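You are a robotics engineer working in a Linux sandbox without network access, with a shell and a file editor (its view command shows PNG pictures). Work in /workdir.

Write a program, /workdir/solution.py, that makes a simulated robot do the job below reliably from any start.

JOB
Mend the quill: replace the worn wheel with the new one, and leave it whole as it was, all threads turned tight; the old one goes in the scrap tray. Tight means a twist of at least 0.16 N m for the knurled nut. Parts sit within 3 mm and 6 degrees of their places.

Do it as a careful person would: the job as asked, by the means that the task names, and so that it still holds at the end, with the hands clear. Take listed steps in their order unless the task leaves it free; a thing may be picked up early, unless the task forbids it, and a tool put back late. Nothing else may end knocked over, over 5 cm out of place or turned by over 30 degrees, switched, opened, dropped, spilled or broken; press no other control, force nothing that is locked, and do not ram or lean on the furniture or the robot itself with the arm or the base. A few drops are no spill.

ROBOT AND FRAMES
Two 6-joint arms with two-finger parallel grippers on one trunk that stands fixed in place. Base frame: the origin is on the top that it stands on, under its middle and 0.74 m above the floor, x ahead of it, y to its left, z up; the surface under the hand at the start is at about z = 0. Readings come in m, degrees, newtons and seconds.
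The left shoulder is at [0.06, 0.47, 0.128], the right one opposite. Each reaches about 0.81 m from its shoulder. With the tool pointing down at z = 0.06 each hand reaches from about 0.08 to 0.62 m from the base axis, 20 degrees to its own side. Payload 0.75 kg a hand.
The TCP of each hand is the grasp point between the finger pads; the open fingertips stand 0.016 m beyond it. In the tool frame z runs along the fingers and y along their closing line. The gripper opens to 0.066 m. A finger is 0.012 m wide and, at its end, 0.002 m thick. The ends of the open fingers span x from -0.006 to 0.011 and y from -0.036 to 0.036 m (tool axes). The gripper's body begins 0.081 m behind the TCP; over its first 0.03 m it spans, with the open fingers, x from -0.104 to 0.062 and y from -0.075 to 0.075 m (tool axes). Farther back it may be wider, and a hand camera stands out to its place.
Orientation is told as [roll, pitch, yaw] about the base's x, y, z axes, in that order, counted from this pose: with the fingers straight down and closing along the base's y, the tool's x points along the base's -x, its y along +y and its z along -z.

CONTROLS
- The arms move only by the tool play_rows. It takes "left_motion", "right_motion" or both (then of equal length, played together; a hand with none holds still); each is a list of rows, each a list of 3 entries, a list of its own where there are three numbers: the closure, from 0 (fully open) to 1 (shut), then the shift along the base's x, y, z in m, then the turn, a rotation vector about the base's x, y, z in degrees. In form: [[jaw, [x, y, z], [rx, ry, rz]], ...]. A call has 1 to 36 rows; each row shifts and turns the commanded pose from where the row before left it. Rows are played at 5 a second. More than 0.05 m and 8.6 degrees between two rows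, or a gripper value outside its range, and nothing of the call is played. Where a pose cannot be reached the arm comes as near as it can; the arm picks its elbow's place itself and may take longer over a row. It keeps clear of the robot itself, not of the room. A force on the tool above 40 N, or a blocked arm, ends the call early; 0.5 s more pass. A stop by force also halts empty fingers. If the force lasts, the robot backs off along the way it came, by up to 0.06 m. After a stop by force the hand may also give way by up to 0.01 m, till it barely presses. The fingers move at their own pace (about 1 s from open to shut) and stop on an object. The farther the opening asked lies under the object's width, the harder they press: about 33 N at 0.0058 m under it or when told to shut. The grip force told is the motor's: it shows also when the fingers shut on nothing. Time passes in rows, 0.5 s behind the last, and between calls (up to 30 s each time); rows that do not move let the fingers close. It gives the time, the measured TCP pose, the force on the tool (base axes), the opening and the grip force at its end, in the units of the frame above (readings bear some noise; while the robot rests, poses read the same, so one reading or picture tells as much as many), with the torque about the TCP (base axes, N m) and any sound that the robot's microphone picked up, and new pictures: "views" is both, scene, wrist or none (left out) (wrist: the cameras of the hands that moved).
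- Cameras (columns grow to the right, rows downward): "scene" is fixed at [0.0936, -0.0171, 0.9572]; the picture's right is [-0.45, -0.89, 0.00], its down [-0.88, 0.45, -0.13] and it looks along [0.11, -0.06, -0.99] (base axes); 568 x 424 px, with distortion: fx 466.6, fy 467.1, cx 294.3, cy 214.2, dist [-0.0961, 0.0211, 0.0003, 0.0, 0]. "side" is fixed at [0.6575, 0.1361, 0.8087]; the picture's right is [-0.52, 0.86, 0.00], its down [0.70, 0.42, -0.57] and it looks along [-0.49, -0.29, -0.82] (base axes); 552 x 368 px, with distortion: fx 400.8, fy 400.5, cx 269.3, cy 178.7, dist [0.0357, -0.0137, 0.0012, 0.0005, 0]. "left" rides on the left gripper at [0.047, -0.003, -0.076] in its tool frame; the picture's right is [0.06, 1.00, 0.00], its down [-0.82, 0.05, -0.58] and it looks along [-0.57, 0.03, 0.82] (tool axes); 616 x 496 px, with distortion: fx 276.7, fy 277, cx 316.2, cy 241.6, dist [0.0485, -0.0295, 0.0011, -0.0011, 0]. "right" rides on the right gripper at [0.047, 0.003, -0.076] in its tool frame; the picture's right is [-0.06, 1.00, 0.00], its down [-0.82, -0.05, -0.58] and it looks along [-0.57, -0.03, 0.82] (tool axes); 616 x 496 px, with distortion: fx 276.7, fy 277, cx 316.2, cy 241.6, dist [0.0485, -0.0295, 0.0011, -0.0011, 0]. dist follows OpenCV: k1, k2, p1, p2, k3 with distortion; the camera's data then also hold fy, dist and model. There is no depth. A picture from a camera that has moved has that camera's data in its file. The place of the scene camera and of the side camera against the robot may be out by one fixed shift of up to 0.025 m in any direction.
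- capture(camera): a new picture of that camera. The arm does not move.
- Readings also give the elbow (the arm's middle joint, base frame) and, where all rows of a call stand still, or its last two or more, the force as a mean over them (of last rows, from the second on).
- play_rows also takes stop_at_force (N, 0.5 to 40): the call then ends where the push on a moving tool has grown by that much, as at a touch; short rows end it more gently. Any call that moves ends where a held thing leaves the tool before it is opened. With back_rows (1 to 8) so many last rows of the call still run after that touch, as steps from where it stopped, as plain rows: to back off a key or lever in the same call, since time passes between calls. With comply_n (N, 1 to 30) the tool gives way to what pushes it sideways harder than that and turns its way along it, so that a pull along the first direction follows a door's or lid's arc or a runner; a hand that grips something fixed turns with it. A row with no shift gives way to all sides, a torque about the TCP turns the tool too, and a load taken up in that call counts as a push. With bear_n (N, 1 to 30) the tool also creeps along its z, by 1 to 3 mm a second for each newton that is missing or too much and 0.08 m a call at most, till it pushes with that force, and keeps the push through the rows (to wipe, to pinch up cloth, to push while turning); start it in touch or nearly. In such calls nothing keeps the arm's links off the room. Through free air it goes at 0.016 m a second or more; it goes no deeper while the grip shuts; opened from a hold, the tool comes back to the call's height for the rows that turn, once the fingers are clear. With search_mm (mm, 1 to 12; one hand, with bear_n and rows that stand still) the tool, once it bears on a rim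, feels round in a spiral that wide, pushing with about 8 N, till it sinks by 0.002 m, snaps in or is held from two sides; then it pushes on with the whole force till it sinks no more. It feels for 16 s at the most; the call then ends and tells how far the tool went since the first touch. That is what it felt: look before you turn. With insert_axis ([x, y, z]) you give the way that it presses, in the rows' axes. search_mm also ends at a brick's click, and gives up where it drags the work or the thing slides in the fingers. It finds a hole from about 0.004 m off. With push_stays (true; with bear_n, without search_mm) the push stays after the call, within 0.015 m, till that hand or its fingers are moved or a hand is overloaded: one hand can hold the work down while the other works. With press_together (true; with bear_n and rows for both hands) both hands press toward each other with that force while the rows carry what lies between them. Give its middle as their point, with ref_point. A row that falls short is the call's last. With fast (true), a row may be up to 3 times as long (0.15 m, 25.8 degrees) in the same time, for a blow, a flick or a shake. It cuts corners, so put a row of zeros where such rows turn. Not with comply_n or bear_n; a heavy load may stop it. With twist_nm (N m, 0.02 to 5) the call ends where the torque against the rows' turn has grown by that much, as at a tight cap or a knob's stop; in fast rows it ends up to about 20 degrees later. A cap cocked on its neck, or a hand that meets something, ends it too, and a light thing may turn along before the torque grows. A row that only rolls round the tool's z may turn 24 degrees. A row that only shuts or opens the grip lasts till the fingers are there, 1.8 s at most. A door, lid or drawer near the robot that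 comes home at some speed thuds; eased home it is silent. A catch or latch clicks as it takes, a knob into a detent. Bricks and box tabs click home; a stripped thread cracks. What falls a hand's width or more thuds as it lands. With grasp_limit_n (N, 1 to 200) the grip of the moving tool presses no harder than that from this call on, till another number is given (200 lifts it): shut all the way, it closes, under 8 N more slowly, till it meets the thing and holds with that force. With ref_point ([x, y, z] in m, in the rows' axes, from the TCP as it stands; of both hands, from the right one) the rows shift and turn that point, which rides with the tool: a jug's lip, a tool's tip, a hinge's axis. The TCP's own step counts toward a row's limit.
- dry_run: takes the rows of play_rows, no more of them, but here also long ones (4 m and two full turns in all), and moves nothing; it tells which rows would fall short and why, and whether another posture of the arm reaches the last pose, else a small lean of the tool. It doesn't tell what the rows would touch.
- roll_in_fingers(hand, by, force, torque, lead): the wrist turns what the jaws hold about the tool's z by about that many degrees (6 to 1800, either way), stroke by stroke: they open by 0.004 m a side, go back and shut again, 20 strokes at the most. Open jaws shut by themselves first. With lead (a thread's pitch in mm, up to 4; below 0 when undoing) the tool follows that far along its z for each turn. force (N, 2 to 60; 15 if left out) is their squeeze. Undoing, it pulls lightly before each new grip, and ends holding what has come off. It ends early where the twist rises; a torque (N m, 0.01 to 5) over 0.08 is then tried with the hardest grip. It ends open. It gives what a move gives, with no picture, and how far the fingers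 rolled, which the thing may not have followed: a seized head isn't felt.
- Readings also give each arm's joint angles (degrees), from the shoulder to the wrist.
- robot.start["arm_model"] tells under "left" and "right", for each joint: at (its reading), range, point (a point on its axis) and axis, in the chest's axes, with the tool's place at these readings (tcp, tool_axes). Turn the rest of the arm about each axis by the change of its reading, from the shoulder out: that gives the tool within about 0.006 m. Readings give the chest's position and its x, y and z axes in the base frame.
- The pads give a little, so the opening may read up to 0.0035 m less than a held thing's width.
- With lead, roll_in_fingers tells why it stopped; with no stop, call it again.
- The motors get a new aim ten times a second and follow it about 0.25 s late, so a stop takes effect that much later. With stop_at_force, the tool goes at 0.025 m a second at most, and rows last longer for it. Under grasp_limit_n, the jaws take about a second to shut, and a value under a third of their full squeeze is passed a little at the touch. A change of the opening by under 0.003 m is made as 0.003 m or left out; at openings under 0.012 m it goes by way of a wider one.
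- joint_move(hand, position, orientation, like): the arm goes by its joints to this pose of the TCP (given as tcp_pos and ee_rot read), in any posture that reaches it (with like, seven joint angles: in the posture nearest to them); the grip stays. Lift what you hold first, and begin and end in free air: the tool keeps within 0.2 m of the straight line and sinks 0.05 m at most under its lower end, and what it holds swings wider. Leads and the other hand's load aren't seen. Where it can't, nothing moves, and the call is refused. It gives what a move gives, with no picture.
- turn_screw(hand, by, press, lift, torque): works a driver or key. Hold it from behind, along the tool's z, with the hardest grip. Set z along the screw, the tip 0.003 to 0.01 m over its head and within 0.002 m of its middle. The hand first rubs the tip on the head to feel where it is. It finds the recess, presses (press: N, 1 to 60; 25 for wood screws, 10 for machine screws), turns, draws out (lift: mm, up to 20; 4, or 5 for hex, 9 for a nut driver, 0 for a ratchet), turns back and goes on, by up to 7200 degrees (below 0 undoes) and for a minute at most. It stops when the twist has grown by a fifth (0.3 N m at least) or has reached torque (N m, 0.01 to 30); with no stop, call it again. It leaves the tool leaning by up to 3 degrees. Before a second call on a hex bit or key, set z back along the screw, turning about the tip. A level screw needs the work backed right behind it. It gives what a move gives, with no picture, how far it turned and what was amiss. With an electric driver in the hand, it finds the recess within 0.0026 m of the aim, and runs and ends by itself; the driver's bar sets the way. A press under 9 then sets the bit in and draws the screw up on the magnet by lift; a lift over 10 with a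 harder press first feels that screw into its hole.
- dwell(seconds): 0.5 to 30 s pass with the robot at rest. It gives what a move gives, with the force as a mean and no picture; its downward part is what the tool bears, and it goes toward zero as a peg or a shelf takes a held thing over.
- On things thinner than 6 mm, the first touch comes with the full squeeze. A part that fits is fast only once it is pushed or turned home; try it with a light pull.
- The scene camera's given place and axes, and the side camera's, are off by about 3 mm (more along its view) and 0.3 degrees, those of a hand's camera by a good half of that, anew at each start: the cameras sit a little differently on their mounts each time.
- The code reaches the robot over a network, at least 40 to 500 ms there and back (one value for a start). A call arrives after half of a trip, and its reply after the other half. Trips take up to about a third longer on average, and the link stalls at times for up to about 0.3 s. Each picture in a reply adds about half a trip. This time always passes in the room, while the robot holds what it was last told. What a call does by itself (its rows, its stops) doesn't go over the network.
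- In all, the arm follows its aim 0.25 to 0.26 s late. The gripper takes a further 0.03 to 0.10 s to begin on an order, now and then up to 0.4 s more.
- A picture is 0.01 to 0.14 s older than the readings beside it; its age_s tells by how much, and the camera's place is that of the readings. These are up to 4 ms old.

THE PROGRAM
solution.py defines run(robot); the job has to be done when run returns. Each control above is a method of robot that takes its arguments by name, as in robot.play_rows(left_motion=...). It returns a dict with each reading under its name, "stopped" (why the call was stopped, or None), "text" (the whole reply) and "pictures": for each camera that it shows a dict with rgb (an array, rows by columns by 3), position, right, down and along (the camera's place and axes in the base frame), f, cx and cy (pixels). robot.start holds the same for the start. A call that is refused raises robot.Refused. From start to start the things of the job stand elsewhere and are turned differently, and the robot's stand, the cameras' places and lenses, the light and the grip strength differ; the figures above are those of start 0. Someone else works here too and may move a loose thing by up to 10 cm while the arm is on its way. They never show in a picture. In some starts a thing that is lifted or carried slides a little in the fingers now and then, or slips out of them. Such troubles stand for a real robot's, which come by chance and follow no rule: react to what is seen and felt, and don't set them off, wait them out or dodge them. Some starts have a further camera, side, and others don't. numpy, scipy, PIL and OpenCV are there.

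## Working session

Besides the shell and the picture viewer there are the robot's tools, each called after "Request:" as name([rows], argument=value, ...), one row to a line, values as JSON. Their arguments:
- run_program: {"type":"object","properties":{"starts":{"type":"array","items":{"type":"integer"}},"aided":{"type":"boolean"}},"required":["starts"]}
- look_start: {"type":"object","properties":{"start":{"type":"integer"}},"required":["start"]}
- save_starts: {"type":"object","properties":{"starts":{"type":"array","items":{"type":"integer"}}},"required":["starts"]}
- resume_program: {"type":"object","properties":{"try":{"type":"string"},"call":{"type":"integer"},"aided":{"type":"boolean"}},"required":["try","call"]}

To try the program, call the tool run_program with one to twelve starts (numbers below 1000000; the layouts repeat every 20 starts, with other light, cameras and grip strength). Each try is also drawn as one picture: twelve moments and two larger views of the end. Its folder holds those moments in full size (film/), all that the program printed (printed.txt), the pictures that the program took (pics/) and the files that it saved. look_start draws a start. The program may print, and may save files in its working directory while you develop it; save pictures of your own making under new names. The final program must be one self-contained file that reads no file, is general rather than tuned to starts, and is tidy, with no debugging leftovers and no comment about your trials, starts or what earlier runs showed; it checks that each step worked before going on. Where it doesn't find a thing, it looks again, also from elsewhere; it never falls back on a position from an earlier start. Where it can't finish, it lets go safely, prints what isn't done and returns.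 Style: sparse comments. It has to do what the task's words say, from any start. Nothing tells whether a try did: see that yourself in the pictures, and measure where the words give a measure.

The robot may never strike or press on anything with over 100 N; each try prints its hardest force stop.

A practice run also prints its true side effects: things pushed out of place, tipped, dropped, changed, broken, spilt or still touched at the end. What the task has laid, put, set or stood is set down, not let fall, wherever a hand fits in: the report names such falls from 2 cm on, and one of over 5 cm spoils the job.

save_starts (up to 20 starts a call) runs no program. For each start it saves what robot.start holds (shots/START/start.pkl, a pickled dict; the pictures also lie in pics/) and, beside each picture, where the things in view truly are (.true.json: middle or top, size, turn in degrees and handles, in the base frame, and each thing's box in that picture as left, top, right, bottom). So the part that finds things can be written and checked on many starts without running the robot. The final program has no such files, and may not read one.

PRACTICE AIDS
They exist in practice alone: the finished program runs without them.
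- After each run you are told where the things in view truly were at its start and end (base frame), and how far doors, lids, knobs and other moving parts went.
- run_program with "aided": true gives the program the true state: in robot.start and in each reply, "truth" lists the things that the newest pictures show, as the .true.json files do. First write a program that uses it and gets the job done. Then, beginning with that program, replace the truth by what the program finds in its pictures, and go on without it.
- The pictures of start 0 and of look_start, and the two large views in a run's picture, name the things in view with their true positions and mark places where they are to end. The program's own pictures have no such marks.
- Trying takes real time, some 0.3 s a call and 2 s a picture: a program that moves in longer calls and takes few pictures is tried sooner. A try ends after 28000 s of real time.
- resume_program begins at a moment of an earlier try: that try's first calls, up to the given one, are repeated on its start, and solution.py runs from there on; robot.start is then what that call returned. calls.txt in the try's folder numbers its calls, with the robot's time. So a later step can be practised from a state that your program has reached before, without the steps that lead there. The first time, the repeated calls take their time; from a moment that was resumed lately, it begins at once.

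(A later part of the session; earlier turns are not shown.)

View /workdir/dev/m_scene0.png

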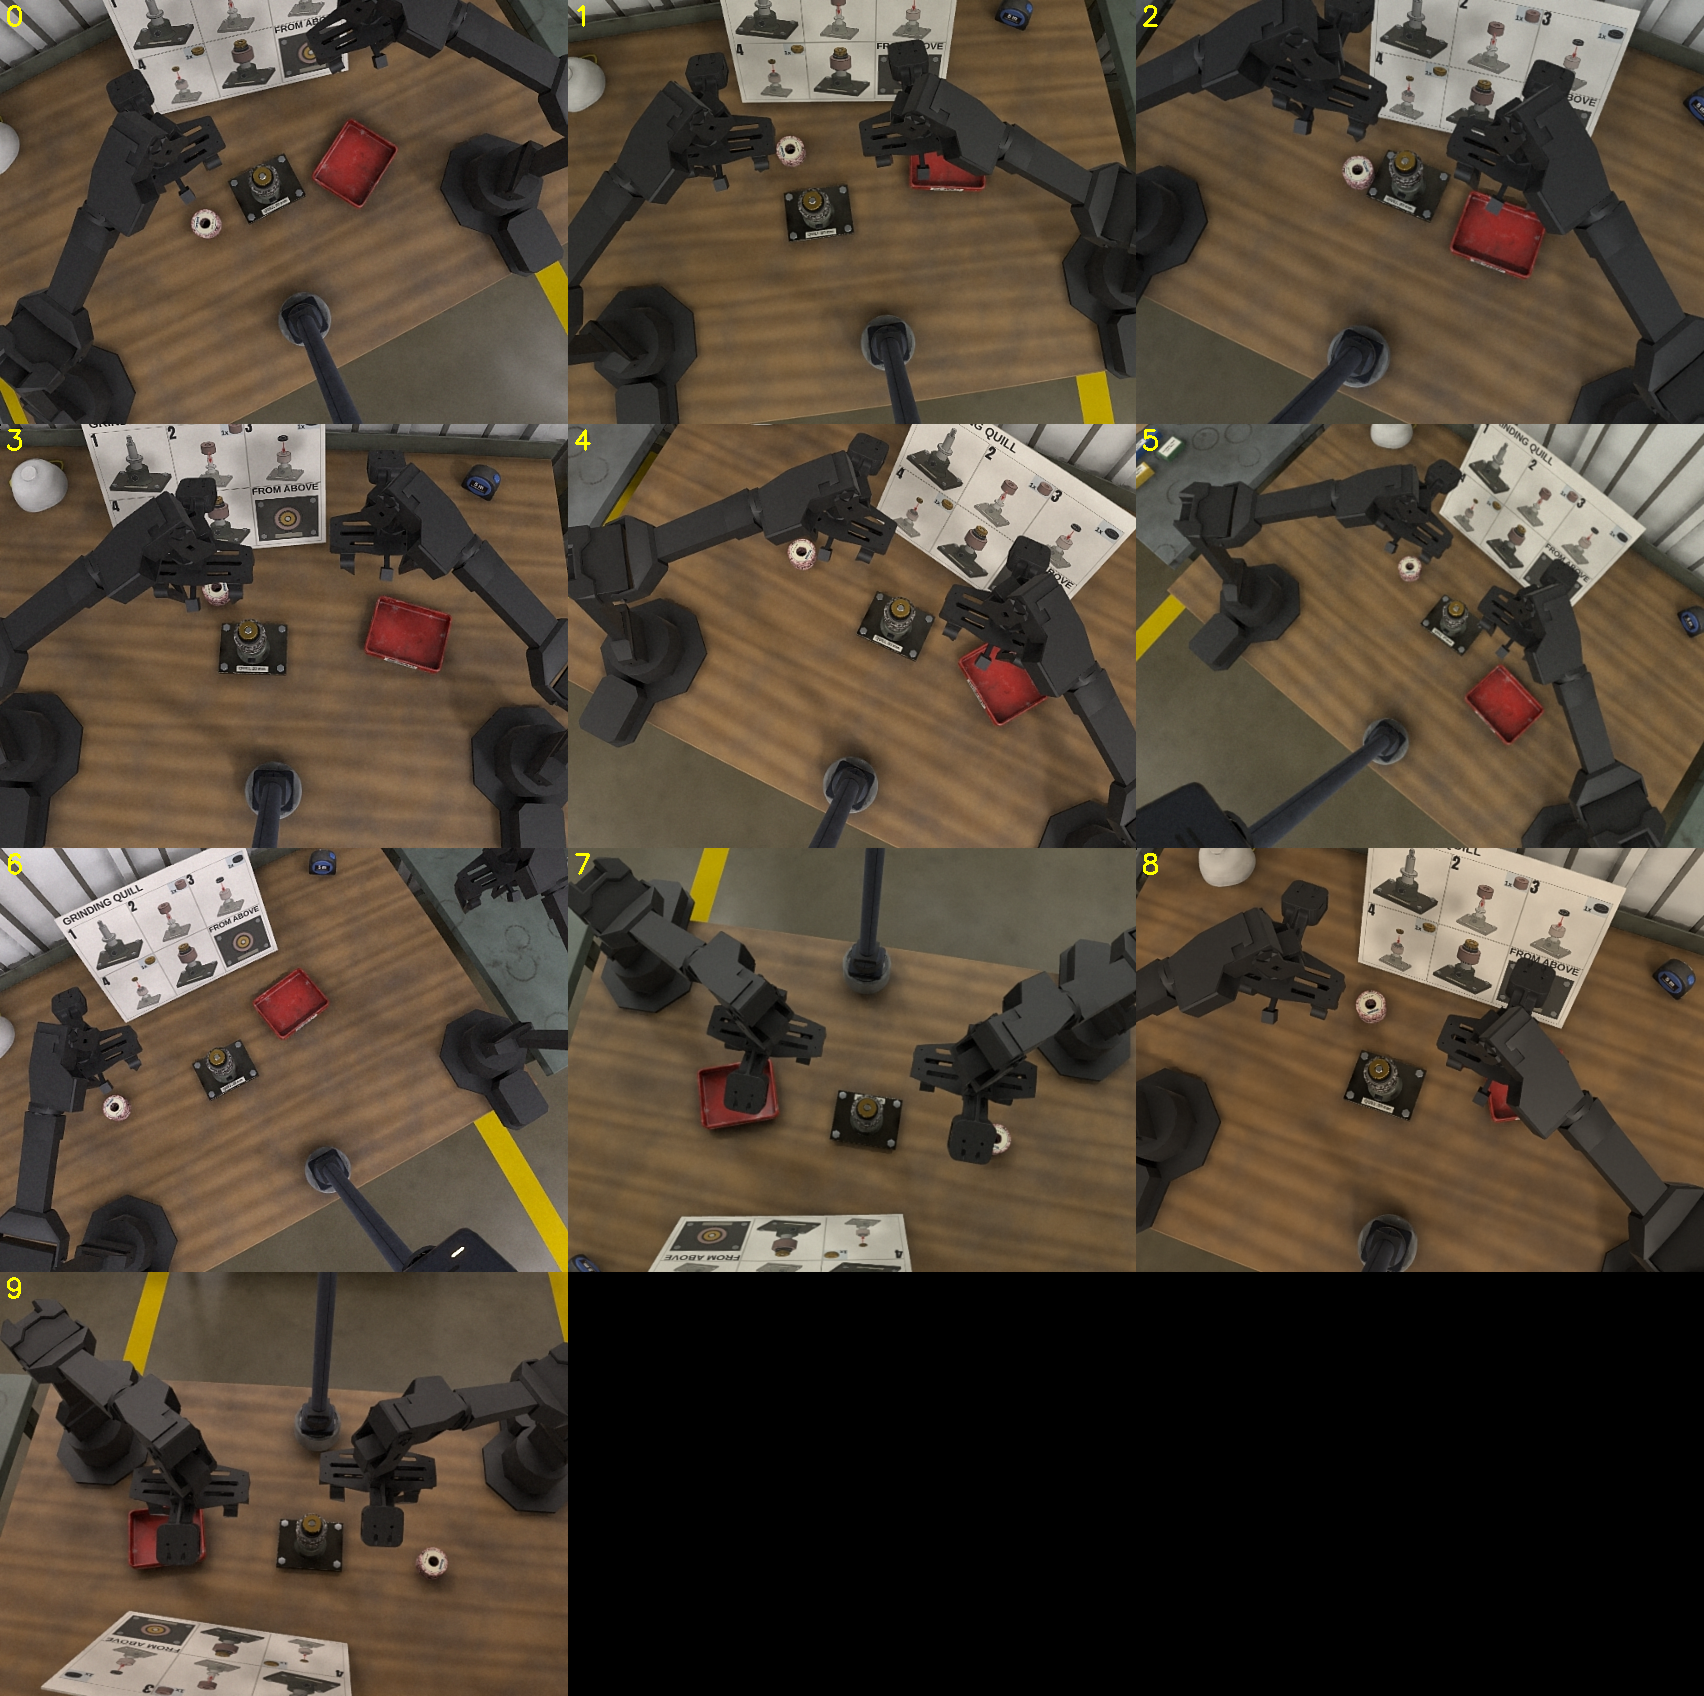

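View /workdir/dev/m_scene1.png

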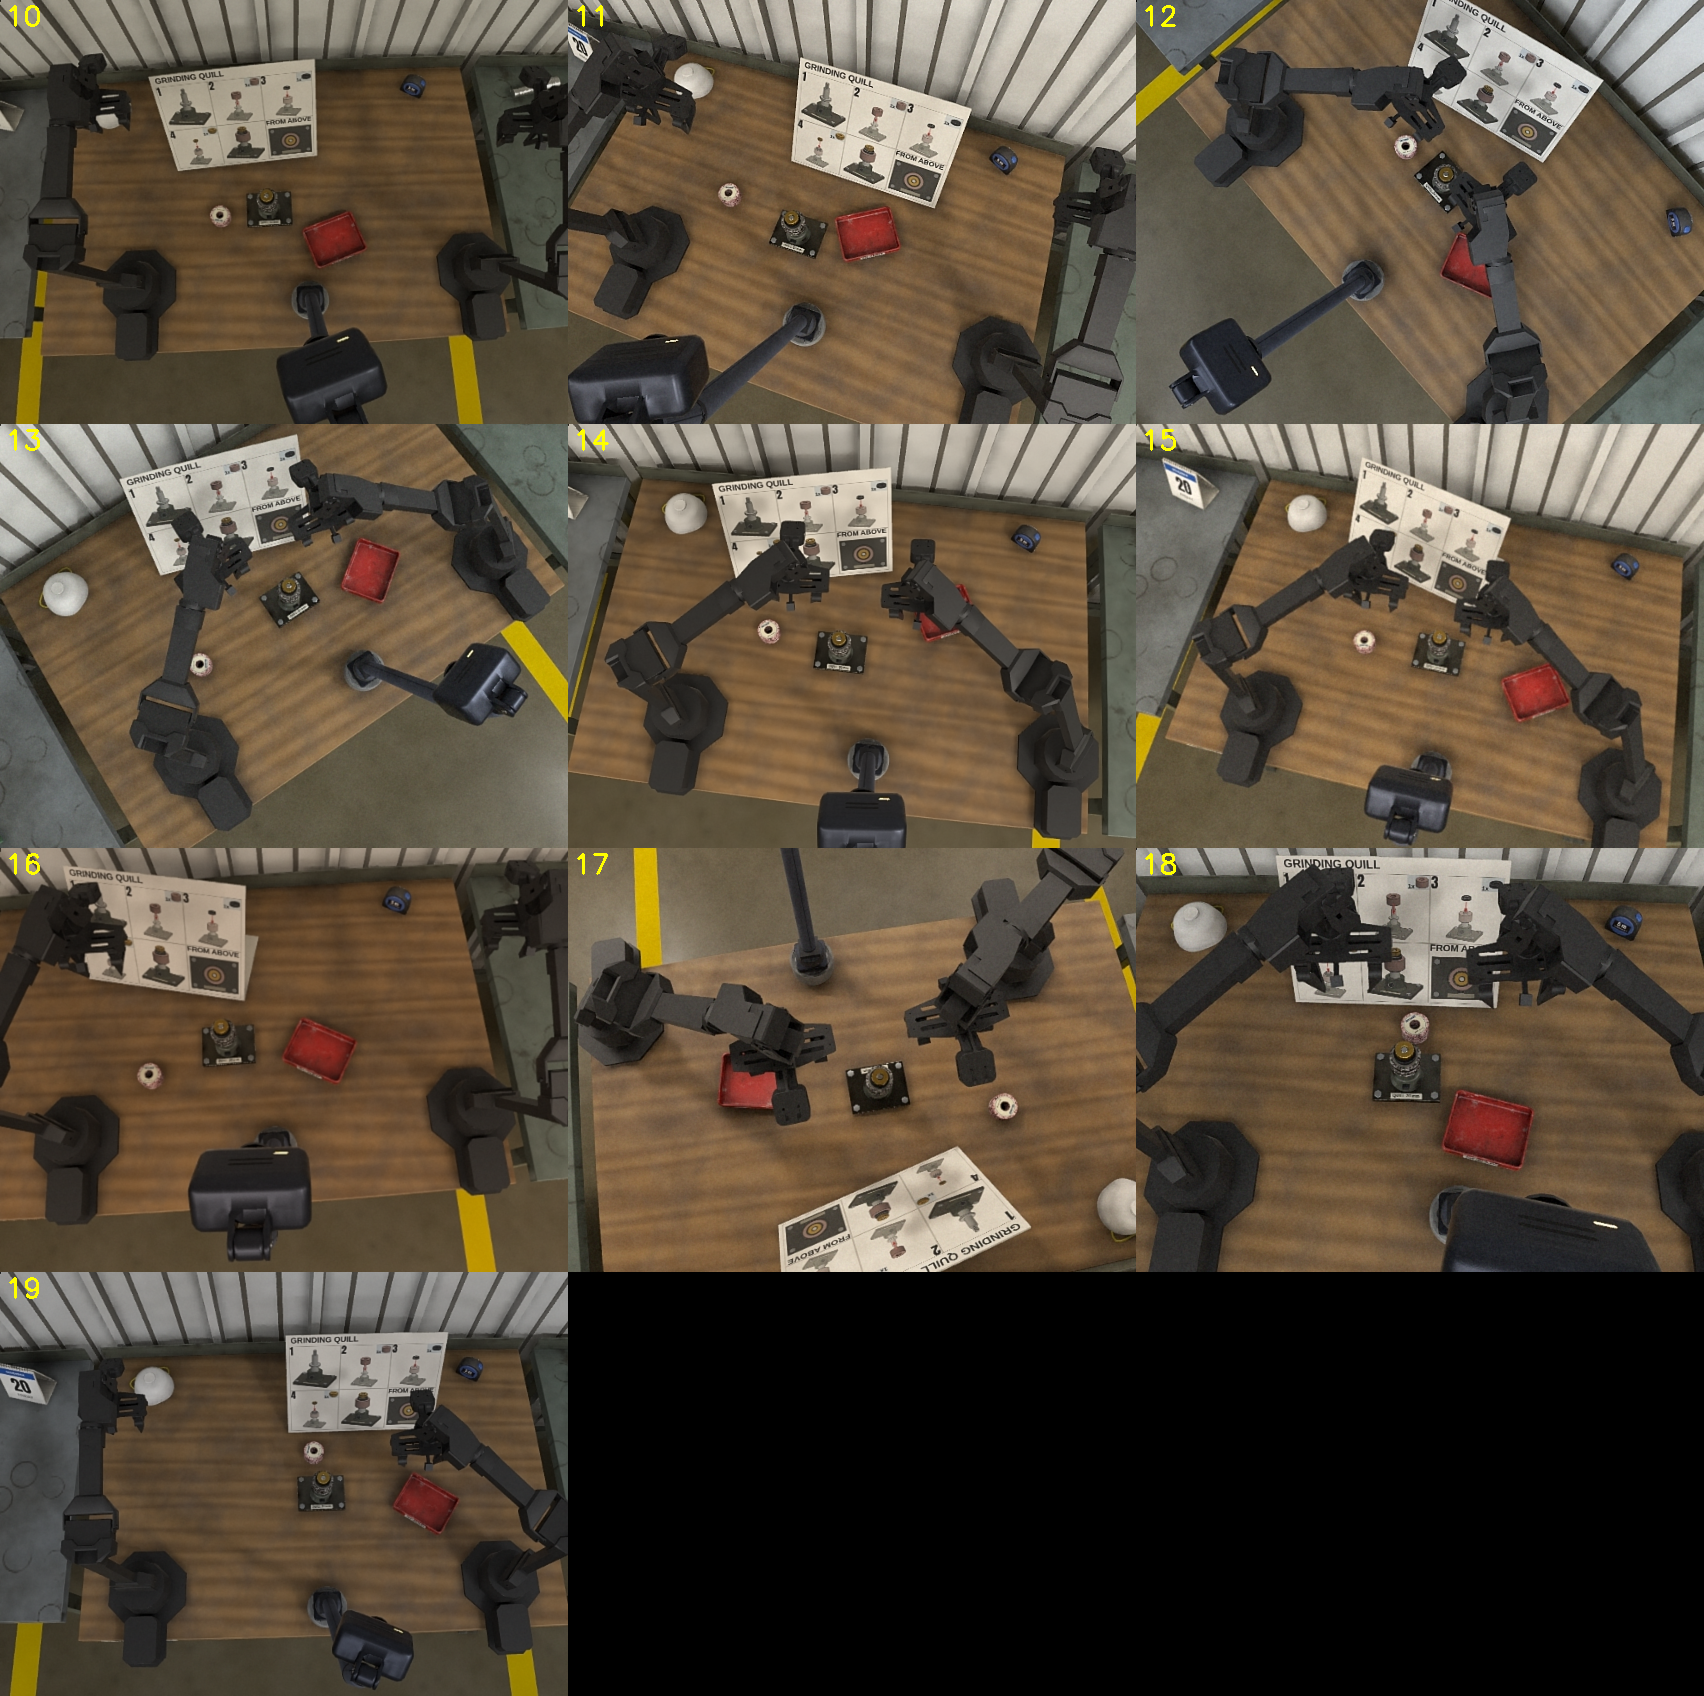

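```bash
cd /workdir; python3 -c "
import pickle,json,glob,cv2,numpy as np
ims=[]
for s in range(20):
    d=pickle.load(open(f'shots/{s}/start.pkl','rb'))
    t=json.load(open(f'shots/{s}/pics/000_side.true.json'))
    b=[x['box'] for x in t['things'] if x['name']=='worn wheel']
    im=d['pictures']['side']['rgb'][:,:,::-1].copy()
    if b:
        b=b[0];c=((b[0]+b[2])//2,(b[1]+b[3])//2+10)
        im=cv2.getRectSubPix(im,(90,90),c)
    im=cv2.resize(im,(360,360),interpolation=cv2.INTER_CUBIC)
    cv2.putText(im,str(s),(5,25),0,0.9,(0,255,255),2)
    ims.append(im)
cv2.imwrite('dev/m.png',np.vstack([np.hstack(ims[i*5:i*5+5]) for i in range(4)]))
d=pickle.load(open(f'shots/8/start.pkl','rb'))
ims=[]
for s in [1,8,18,3]:
    d=pickle.load(open(f'shots/{s}/start.pkl','rb'))
    ims.append(np.hstack([d['pictures'][c]['rgb'][::-1,::-1,::-1] for c in ('left','right')]))
cv2.imwrite('dev/m2.png',np.vstack(ims))
"
```

```text
(no output)
```

View /workdir/dev/m.png

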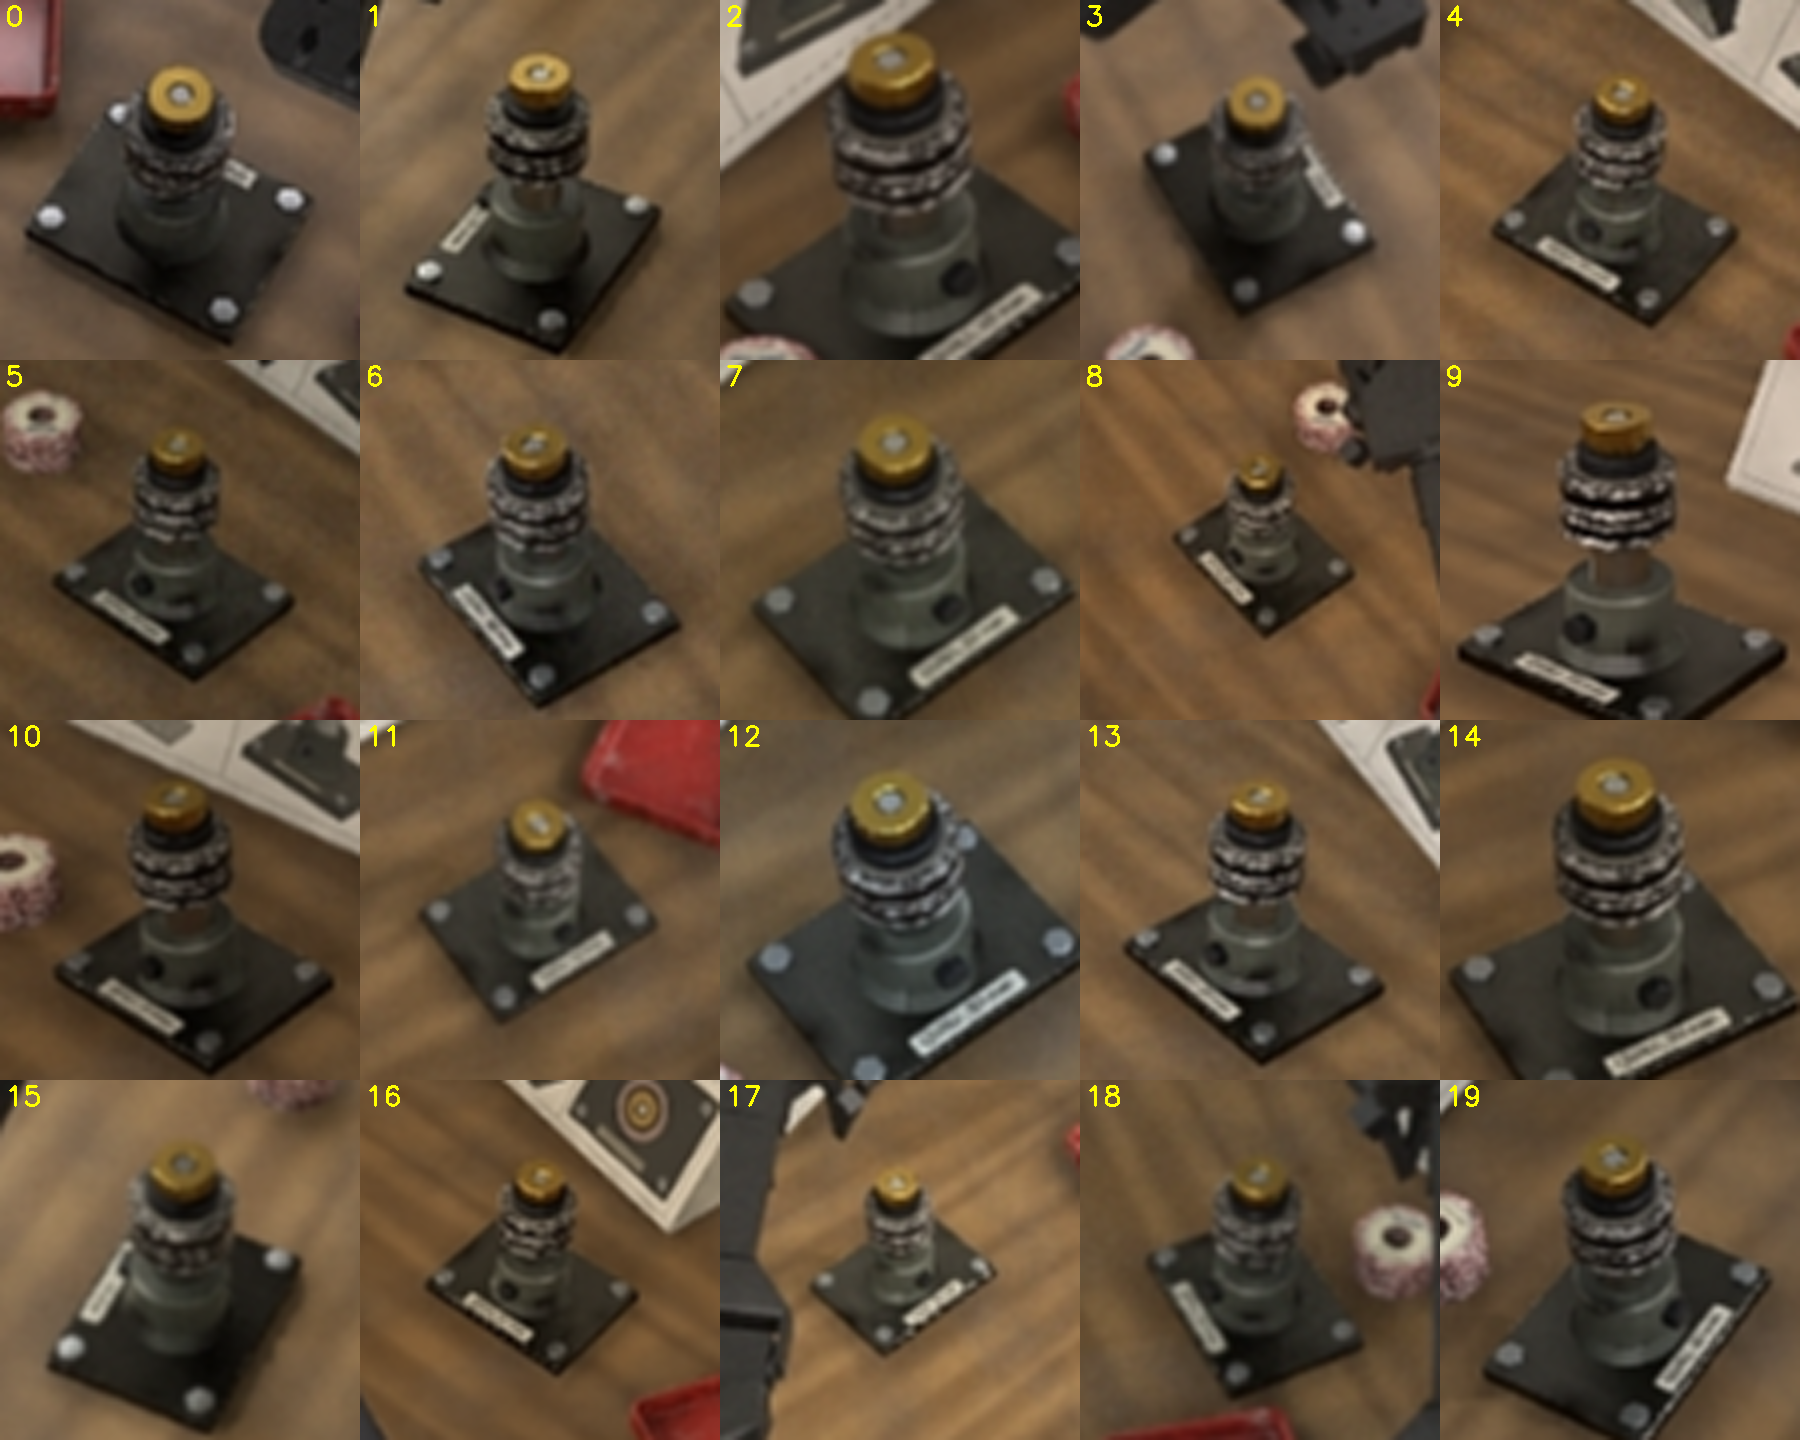

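View /workdir/dev/m2.png

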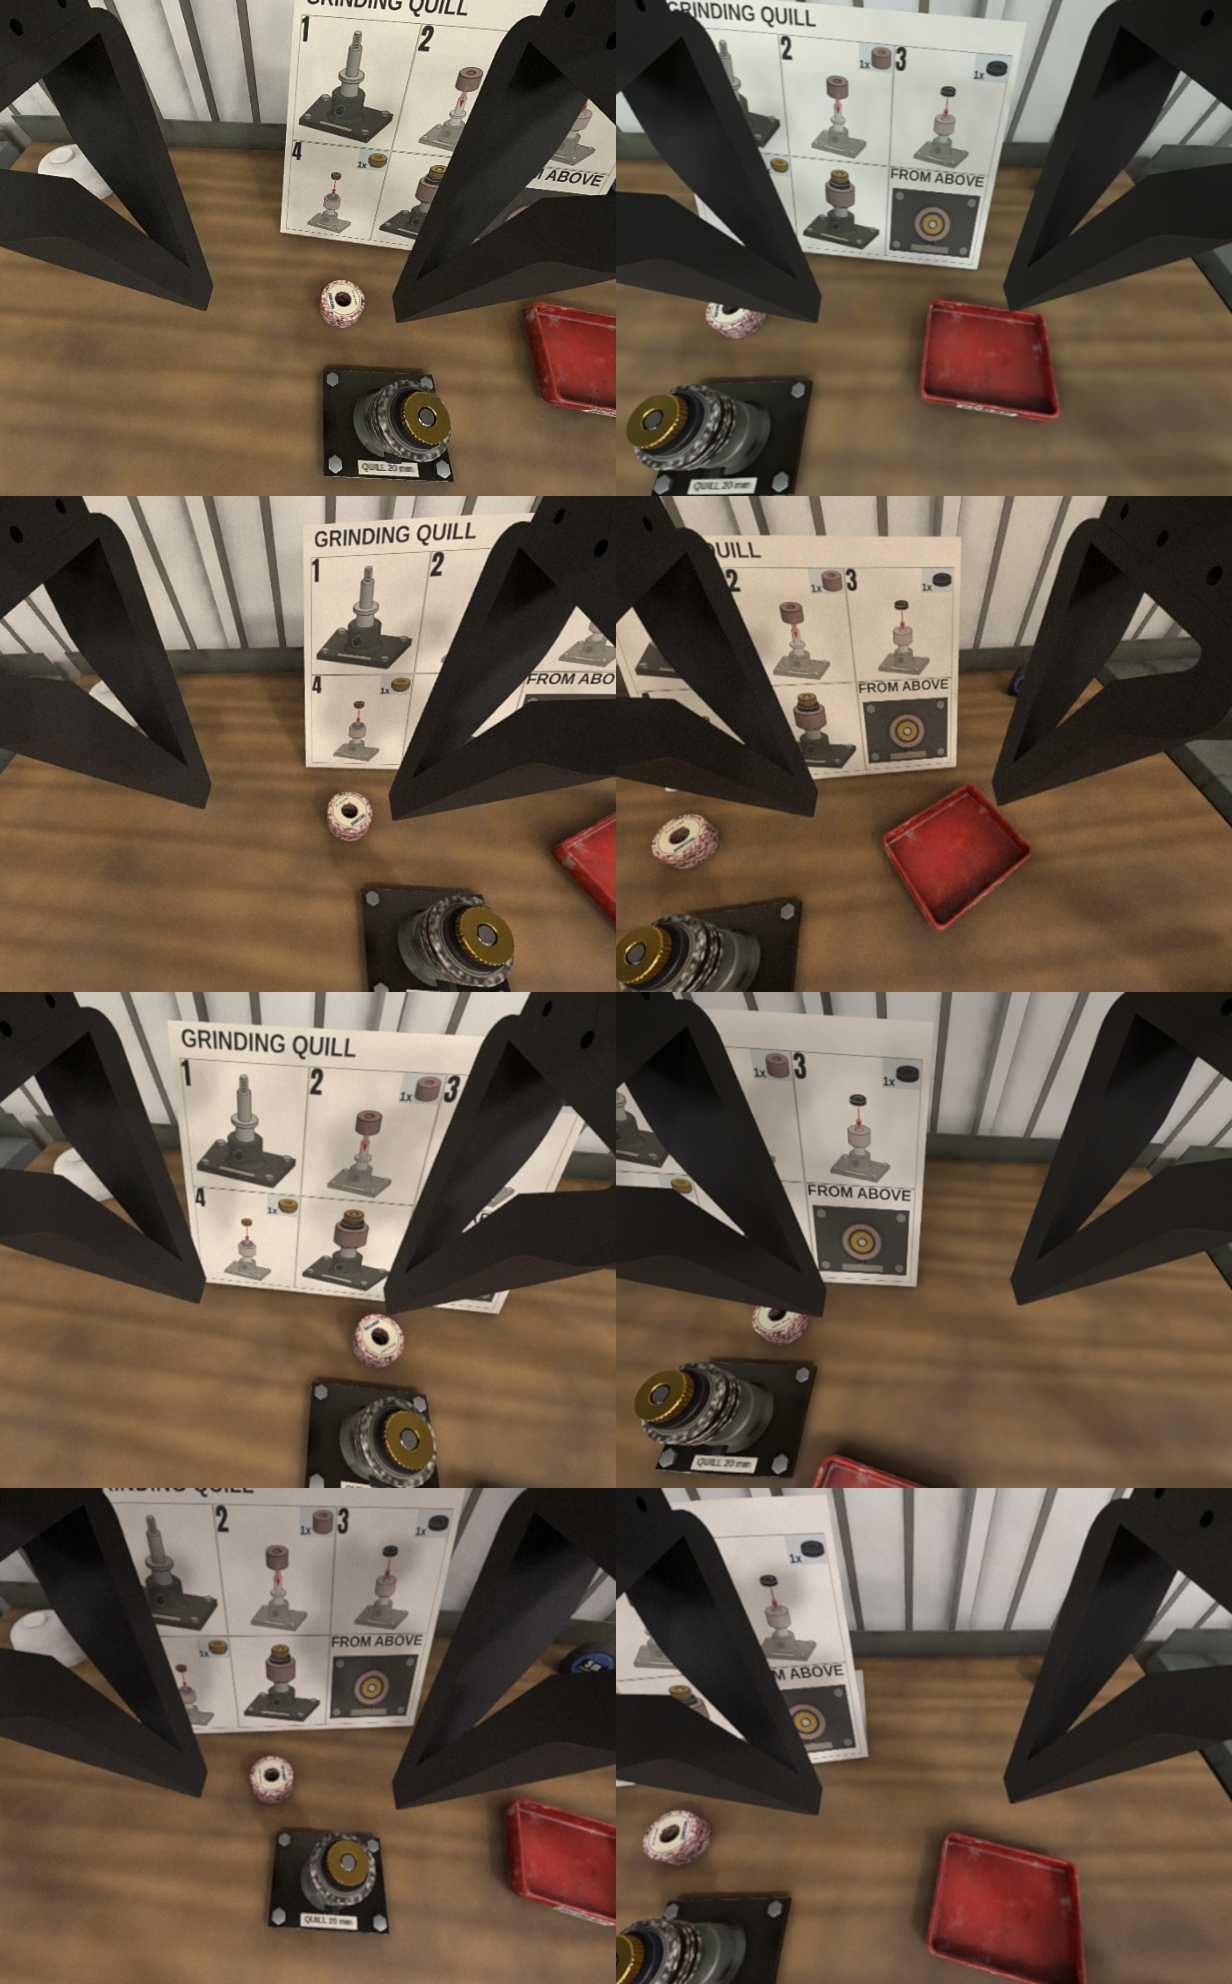

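```bash
cd /workdir; cat > solution.py <<'EOF'
import numpy as np, pickle, os, sys
from scipy.spatial.transform import Rotation as Rot
LOG=[]
def rec(tag,r):
    LOG.append((tag,r))
    print(tag,{k:r[k] for k in ('time_s','left_tcp_pos','left_ee_rot','left_force','left_wrist_torque','stopped') if k in r})
    return r
def rows(j,d,rv=(0,0,0),hold=0,n=None):
    d=np.array(d,float);rv=np.array(rv,float)
    n=n or max(1,int(np.ceil(max(np.linalg.norm(d)/0.02,np.linalg.norm(rv)/6))))
    return [[j,list(d/n),list(rv/n)]]*n+[[j,[0,0,0],[0,0,0]]]*hold
def run(robot):
    print(os.getcwd(),os.listdir('.'),sys.version, [a for a in dir(robot) if not a.startswith('_')])
    s=rec('start',robot.start)
    print(s['truth'])
    q=np.array([t['centre'] for t in s['truth'] if t['name']=='knurled nut'][0]) if isinstance(s['truth'],list) else None
    r=robot.play_rows(right_motion=rows(0,[-0.05,-0.25,0.0]))
    print(r['text']); print(r.keys())
    p=np.array(s['left_tcp_pos'])
    t=np.array([q[0],q[1],0.23])
    r=rec('over',robot.play_rows(left_motion=rows(0,t-p,hold=2),views='wrist'))
    print('cmd',t)
    print(r['text'])
    for k in range(2):
        r=rec('still',robot.play_rows(left_motion=rows(0,[0,0,0],hold=2)))
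    for ax in range(3):
        for sg in (1,1,1,1,1,1,-1,-1,-1,-1,-1,-1,-1,-1,1,1):
            d=np.zeros(3);d[ax]=sg*0.001
            r=rec(f'step{ax} {sg}',robot.play_rows(left_motion=rows(0,d,hold=1)))
    r=rec('down',robot.play_rows(left_motion=rows(0,[0,0,-0.03],hold=2),views='wrist'))
    r=rec('down',robot.play_rows(left_motion=rows(0,[0,0,-0.03],hold=2),views='wrist'))
    r=rec('up',robot.play_rows(left_motion=rows(0,[0,0,0.05],hold=2),views='wrist'))
    for k in range(3):
        r=rec('rot',robot.play_rows(left_motion=rows(0,[0,0,0],[0,0,-30],hold=2),views='wrist'))
    r=rec('rot',robot.play_rows(left_motion=rows(0,[0,0,0],[0,0,90],hold=2),views='wrist'))
    r=rec('shut',robot.play_rows(left_motion=rows(0.5,[0,0,0],hold=2),views='wrist'))
    r=rec('shut',robot.play_rows(left_motion=rows(1,[0,0,0],hold=2),views='wrist'))
    r=rec('open',robot.play_rows(left_motion=rows(0,[0,0,0],hold=2)))
    r=rec('side',robot.play_rows(left_motion=rows(0,[-0.06,0.0,-0.06],[0,-35,0],hold=2),views='wrist'))
    r=rec('side',robot.play_rows(left_motion=rows(0,[-0.02,0.0,-0.05],[0,-10,0],hold=2),views='both'))
    r=robot.capture(camera='scene'); print(r.keys(), r['text'])
    pickle.dump(LOG,open('log.pkl','wb'))
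EOF
```

```text
(no output)
```

Request:
run_program(starts=[8], aided=true)

```text
start 8: the program ran to its end; ended at 79 s after 65 calls; force stops 0; side effects: none; picture: runs/002_start8/film.png
truly, at the start (base frame, m): new wheel middle [0.399, 0.175, 0.016], turned 129.0 degrees; wheel flange middle [0.265, 0.1, 0.113], turned -90.0 degrees; knurled nut middle [0.265, 0.1, 0.126], turned -90.0 degrees; worn wheel middle [0.265, 0.1, 0.092], turned -90.0 degrees; scrap tray top [0.346, -0.15, 0.004], turned -64.0 degrees; scrap tray middle [0.346, -0.15, 0.013], turned -64.0 degrees; leaflet middle [0.576, 0.024, 0.133], turned -91.0 degrees
truly, at the end (base frame, m): new wheel middle [0.399, 0.175, 0.016], turned 129.0 degrees; wheel flange middle [0.265, 0.1, 0.113], turned -90.0 degrees; knurled nut middle [0.265, 0.1, 0.126], turned -90.0 degrees; worn wheel middle [0.265, 0.1, 0.092], turned -90.0 degrees; scrap tray top [0.346, -0.15, 0.004], turned -64.0 degrees; scrap tray middle [0.346, -0.15, 0.013], turned -64.0 degrees; leaflet middle [0.576, 0.024, 0.133], turned -91.0 degrees
55.0, 'left_tcp_pos': [0.2646, 0.1004, 0.2274], 'left_ee_rot': [0.5, 0.2, -0.1], 'left_force': [-2.1, 4.6, -3.7], 'left_wrist_torque': [-0.25, -0.13, 0.02], 'stopped': None}
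down {'time_s': 56.4, 'left_tcp_pos': [0.2643, 0.1006, 0.1972], 'left_ee_rot': [0.8, 0.3, -0.1], 'left_force': [3.8, -8.2, 4.8], 'left_wrist_torque': [0.24, 0.18, -0.01], 'stopped': None}
down {'time_s': 57.8, 'left_tcp_pos': [0.2638, 0.102, 0.1672], 'left_ee_rot': [0.6, 0.2, -0.1], 'left_force': [2.8, -6.2, 3.8], 'left_wrist_torque': [0.26, 0.12, 0.03], 'stopped': None}
up {'time_s': 59.4, 'left_tcp_pos': [0.2639, 0.101, 0.2151], 'left_ee_rot': [0.9, 0.4, -0.1], 'left_force': [-4.7, 7.9, -6.2], 'left_wrist_torque': [-0.26, -0.13, -0.02], 'stopped': None}
rot {'time_s': 61.4, 'left_tcp_pos': [0.2639, 0.1007, 0.2163], 'left_ee_rot': [0.3, 0.8, -29.9], 'left_force': [-3.3, 6.3, -6.2], 'left_wrist_torque': [-0.21, 0.0, 0.08], 'stopped': None}
rot {'time_s': 63.4, 'left_tcp_pos': [0.264, 0.1005, 0.2187], 'left_ee_rot': [-0.3, 0.8, -59.8], 'left_force': [-2.1, 3.1, -2.4], 'left_wrist_torque': [-0.14, -0.13, 0.03], 'stopped': None}
rot {'time_s': 65.5, 'left_tcp_pos': [0.2645, 0.1017, 0.219], 'left_ee_rot': [-0.7, 0.7, -89.9], 'left_force': [-4.5, 6.3, -3.6], 'left_wrist_torque': [-0.1, 0.02, 0.03], 'stopped': None}
rot {'time_s': 69.5, 'left_tcp_pos': [0.2637, 0.1004, 0.2193], 'left_ee_rot': [0.7, 0.5, -0.4], 'left_force': [-3.9, 6.6, -3.8], 'left_wrist_torque': [-0.22, -0.17, -0.04], 'stopped': None}
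shut {'time_s': 71.1, 'left_tcp_pos': [0.2641, 0.1006, 0.2192], 'left_ee_rot': [0.8, 0.3, 0.0], 'left_force': [0.7, -0.3, 0.3], 'left_wrist_torque': [-0.01, 0.08, -0.04], 'stopped': None}
shut {'time_s': 72.7, 'left_tcp_pos': [0.2637, 0.1004, 0.2192], 'left_ee_rot': [0.7, 0.5, 0.0], 'left_force': [-1.0, 2.5, -1.5], 'left_wrist_torque': [-0.07, -0.08, 0.03], 'stopped': None}
open {'time_s': 74.7, 'left_tcp_pos': [0.2644, 0.1008, 0.2192], 'left_ee_rot': [0.9, 0.2, 0.0], 'left_force': [0.6, 0.3, 0.9], 'left_wrist_torque': [0.03, 0.09, -0.02], 'stopped': None}
side {'time_s': 76.9, 'left_tcp_pos': [0.2046, 0.0998, 0.1569], 'left_ee_rot': [1.7, -34.6, -1.0], 'left_force': [1.7, -11.1, 1.8], 'left_wrist_torque': [0.23, 0.04, 0.15], 'stopped': None}
side {'time_s': 78.5, 'left_tcp_pos': [0.1839, 0.102, 0.1133], 'left_ee_rot': [0.1, -44.8, -0.1], 'left_force': [0.7, -2.5, 4.1], 'left_wrist_torque': [0.02, 0.07, 0.03], 'stopped': None}
dict_keys(['stopped', 'text', 'taken', 'truth', 'pictures']) taken
```

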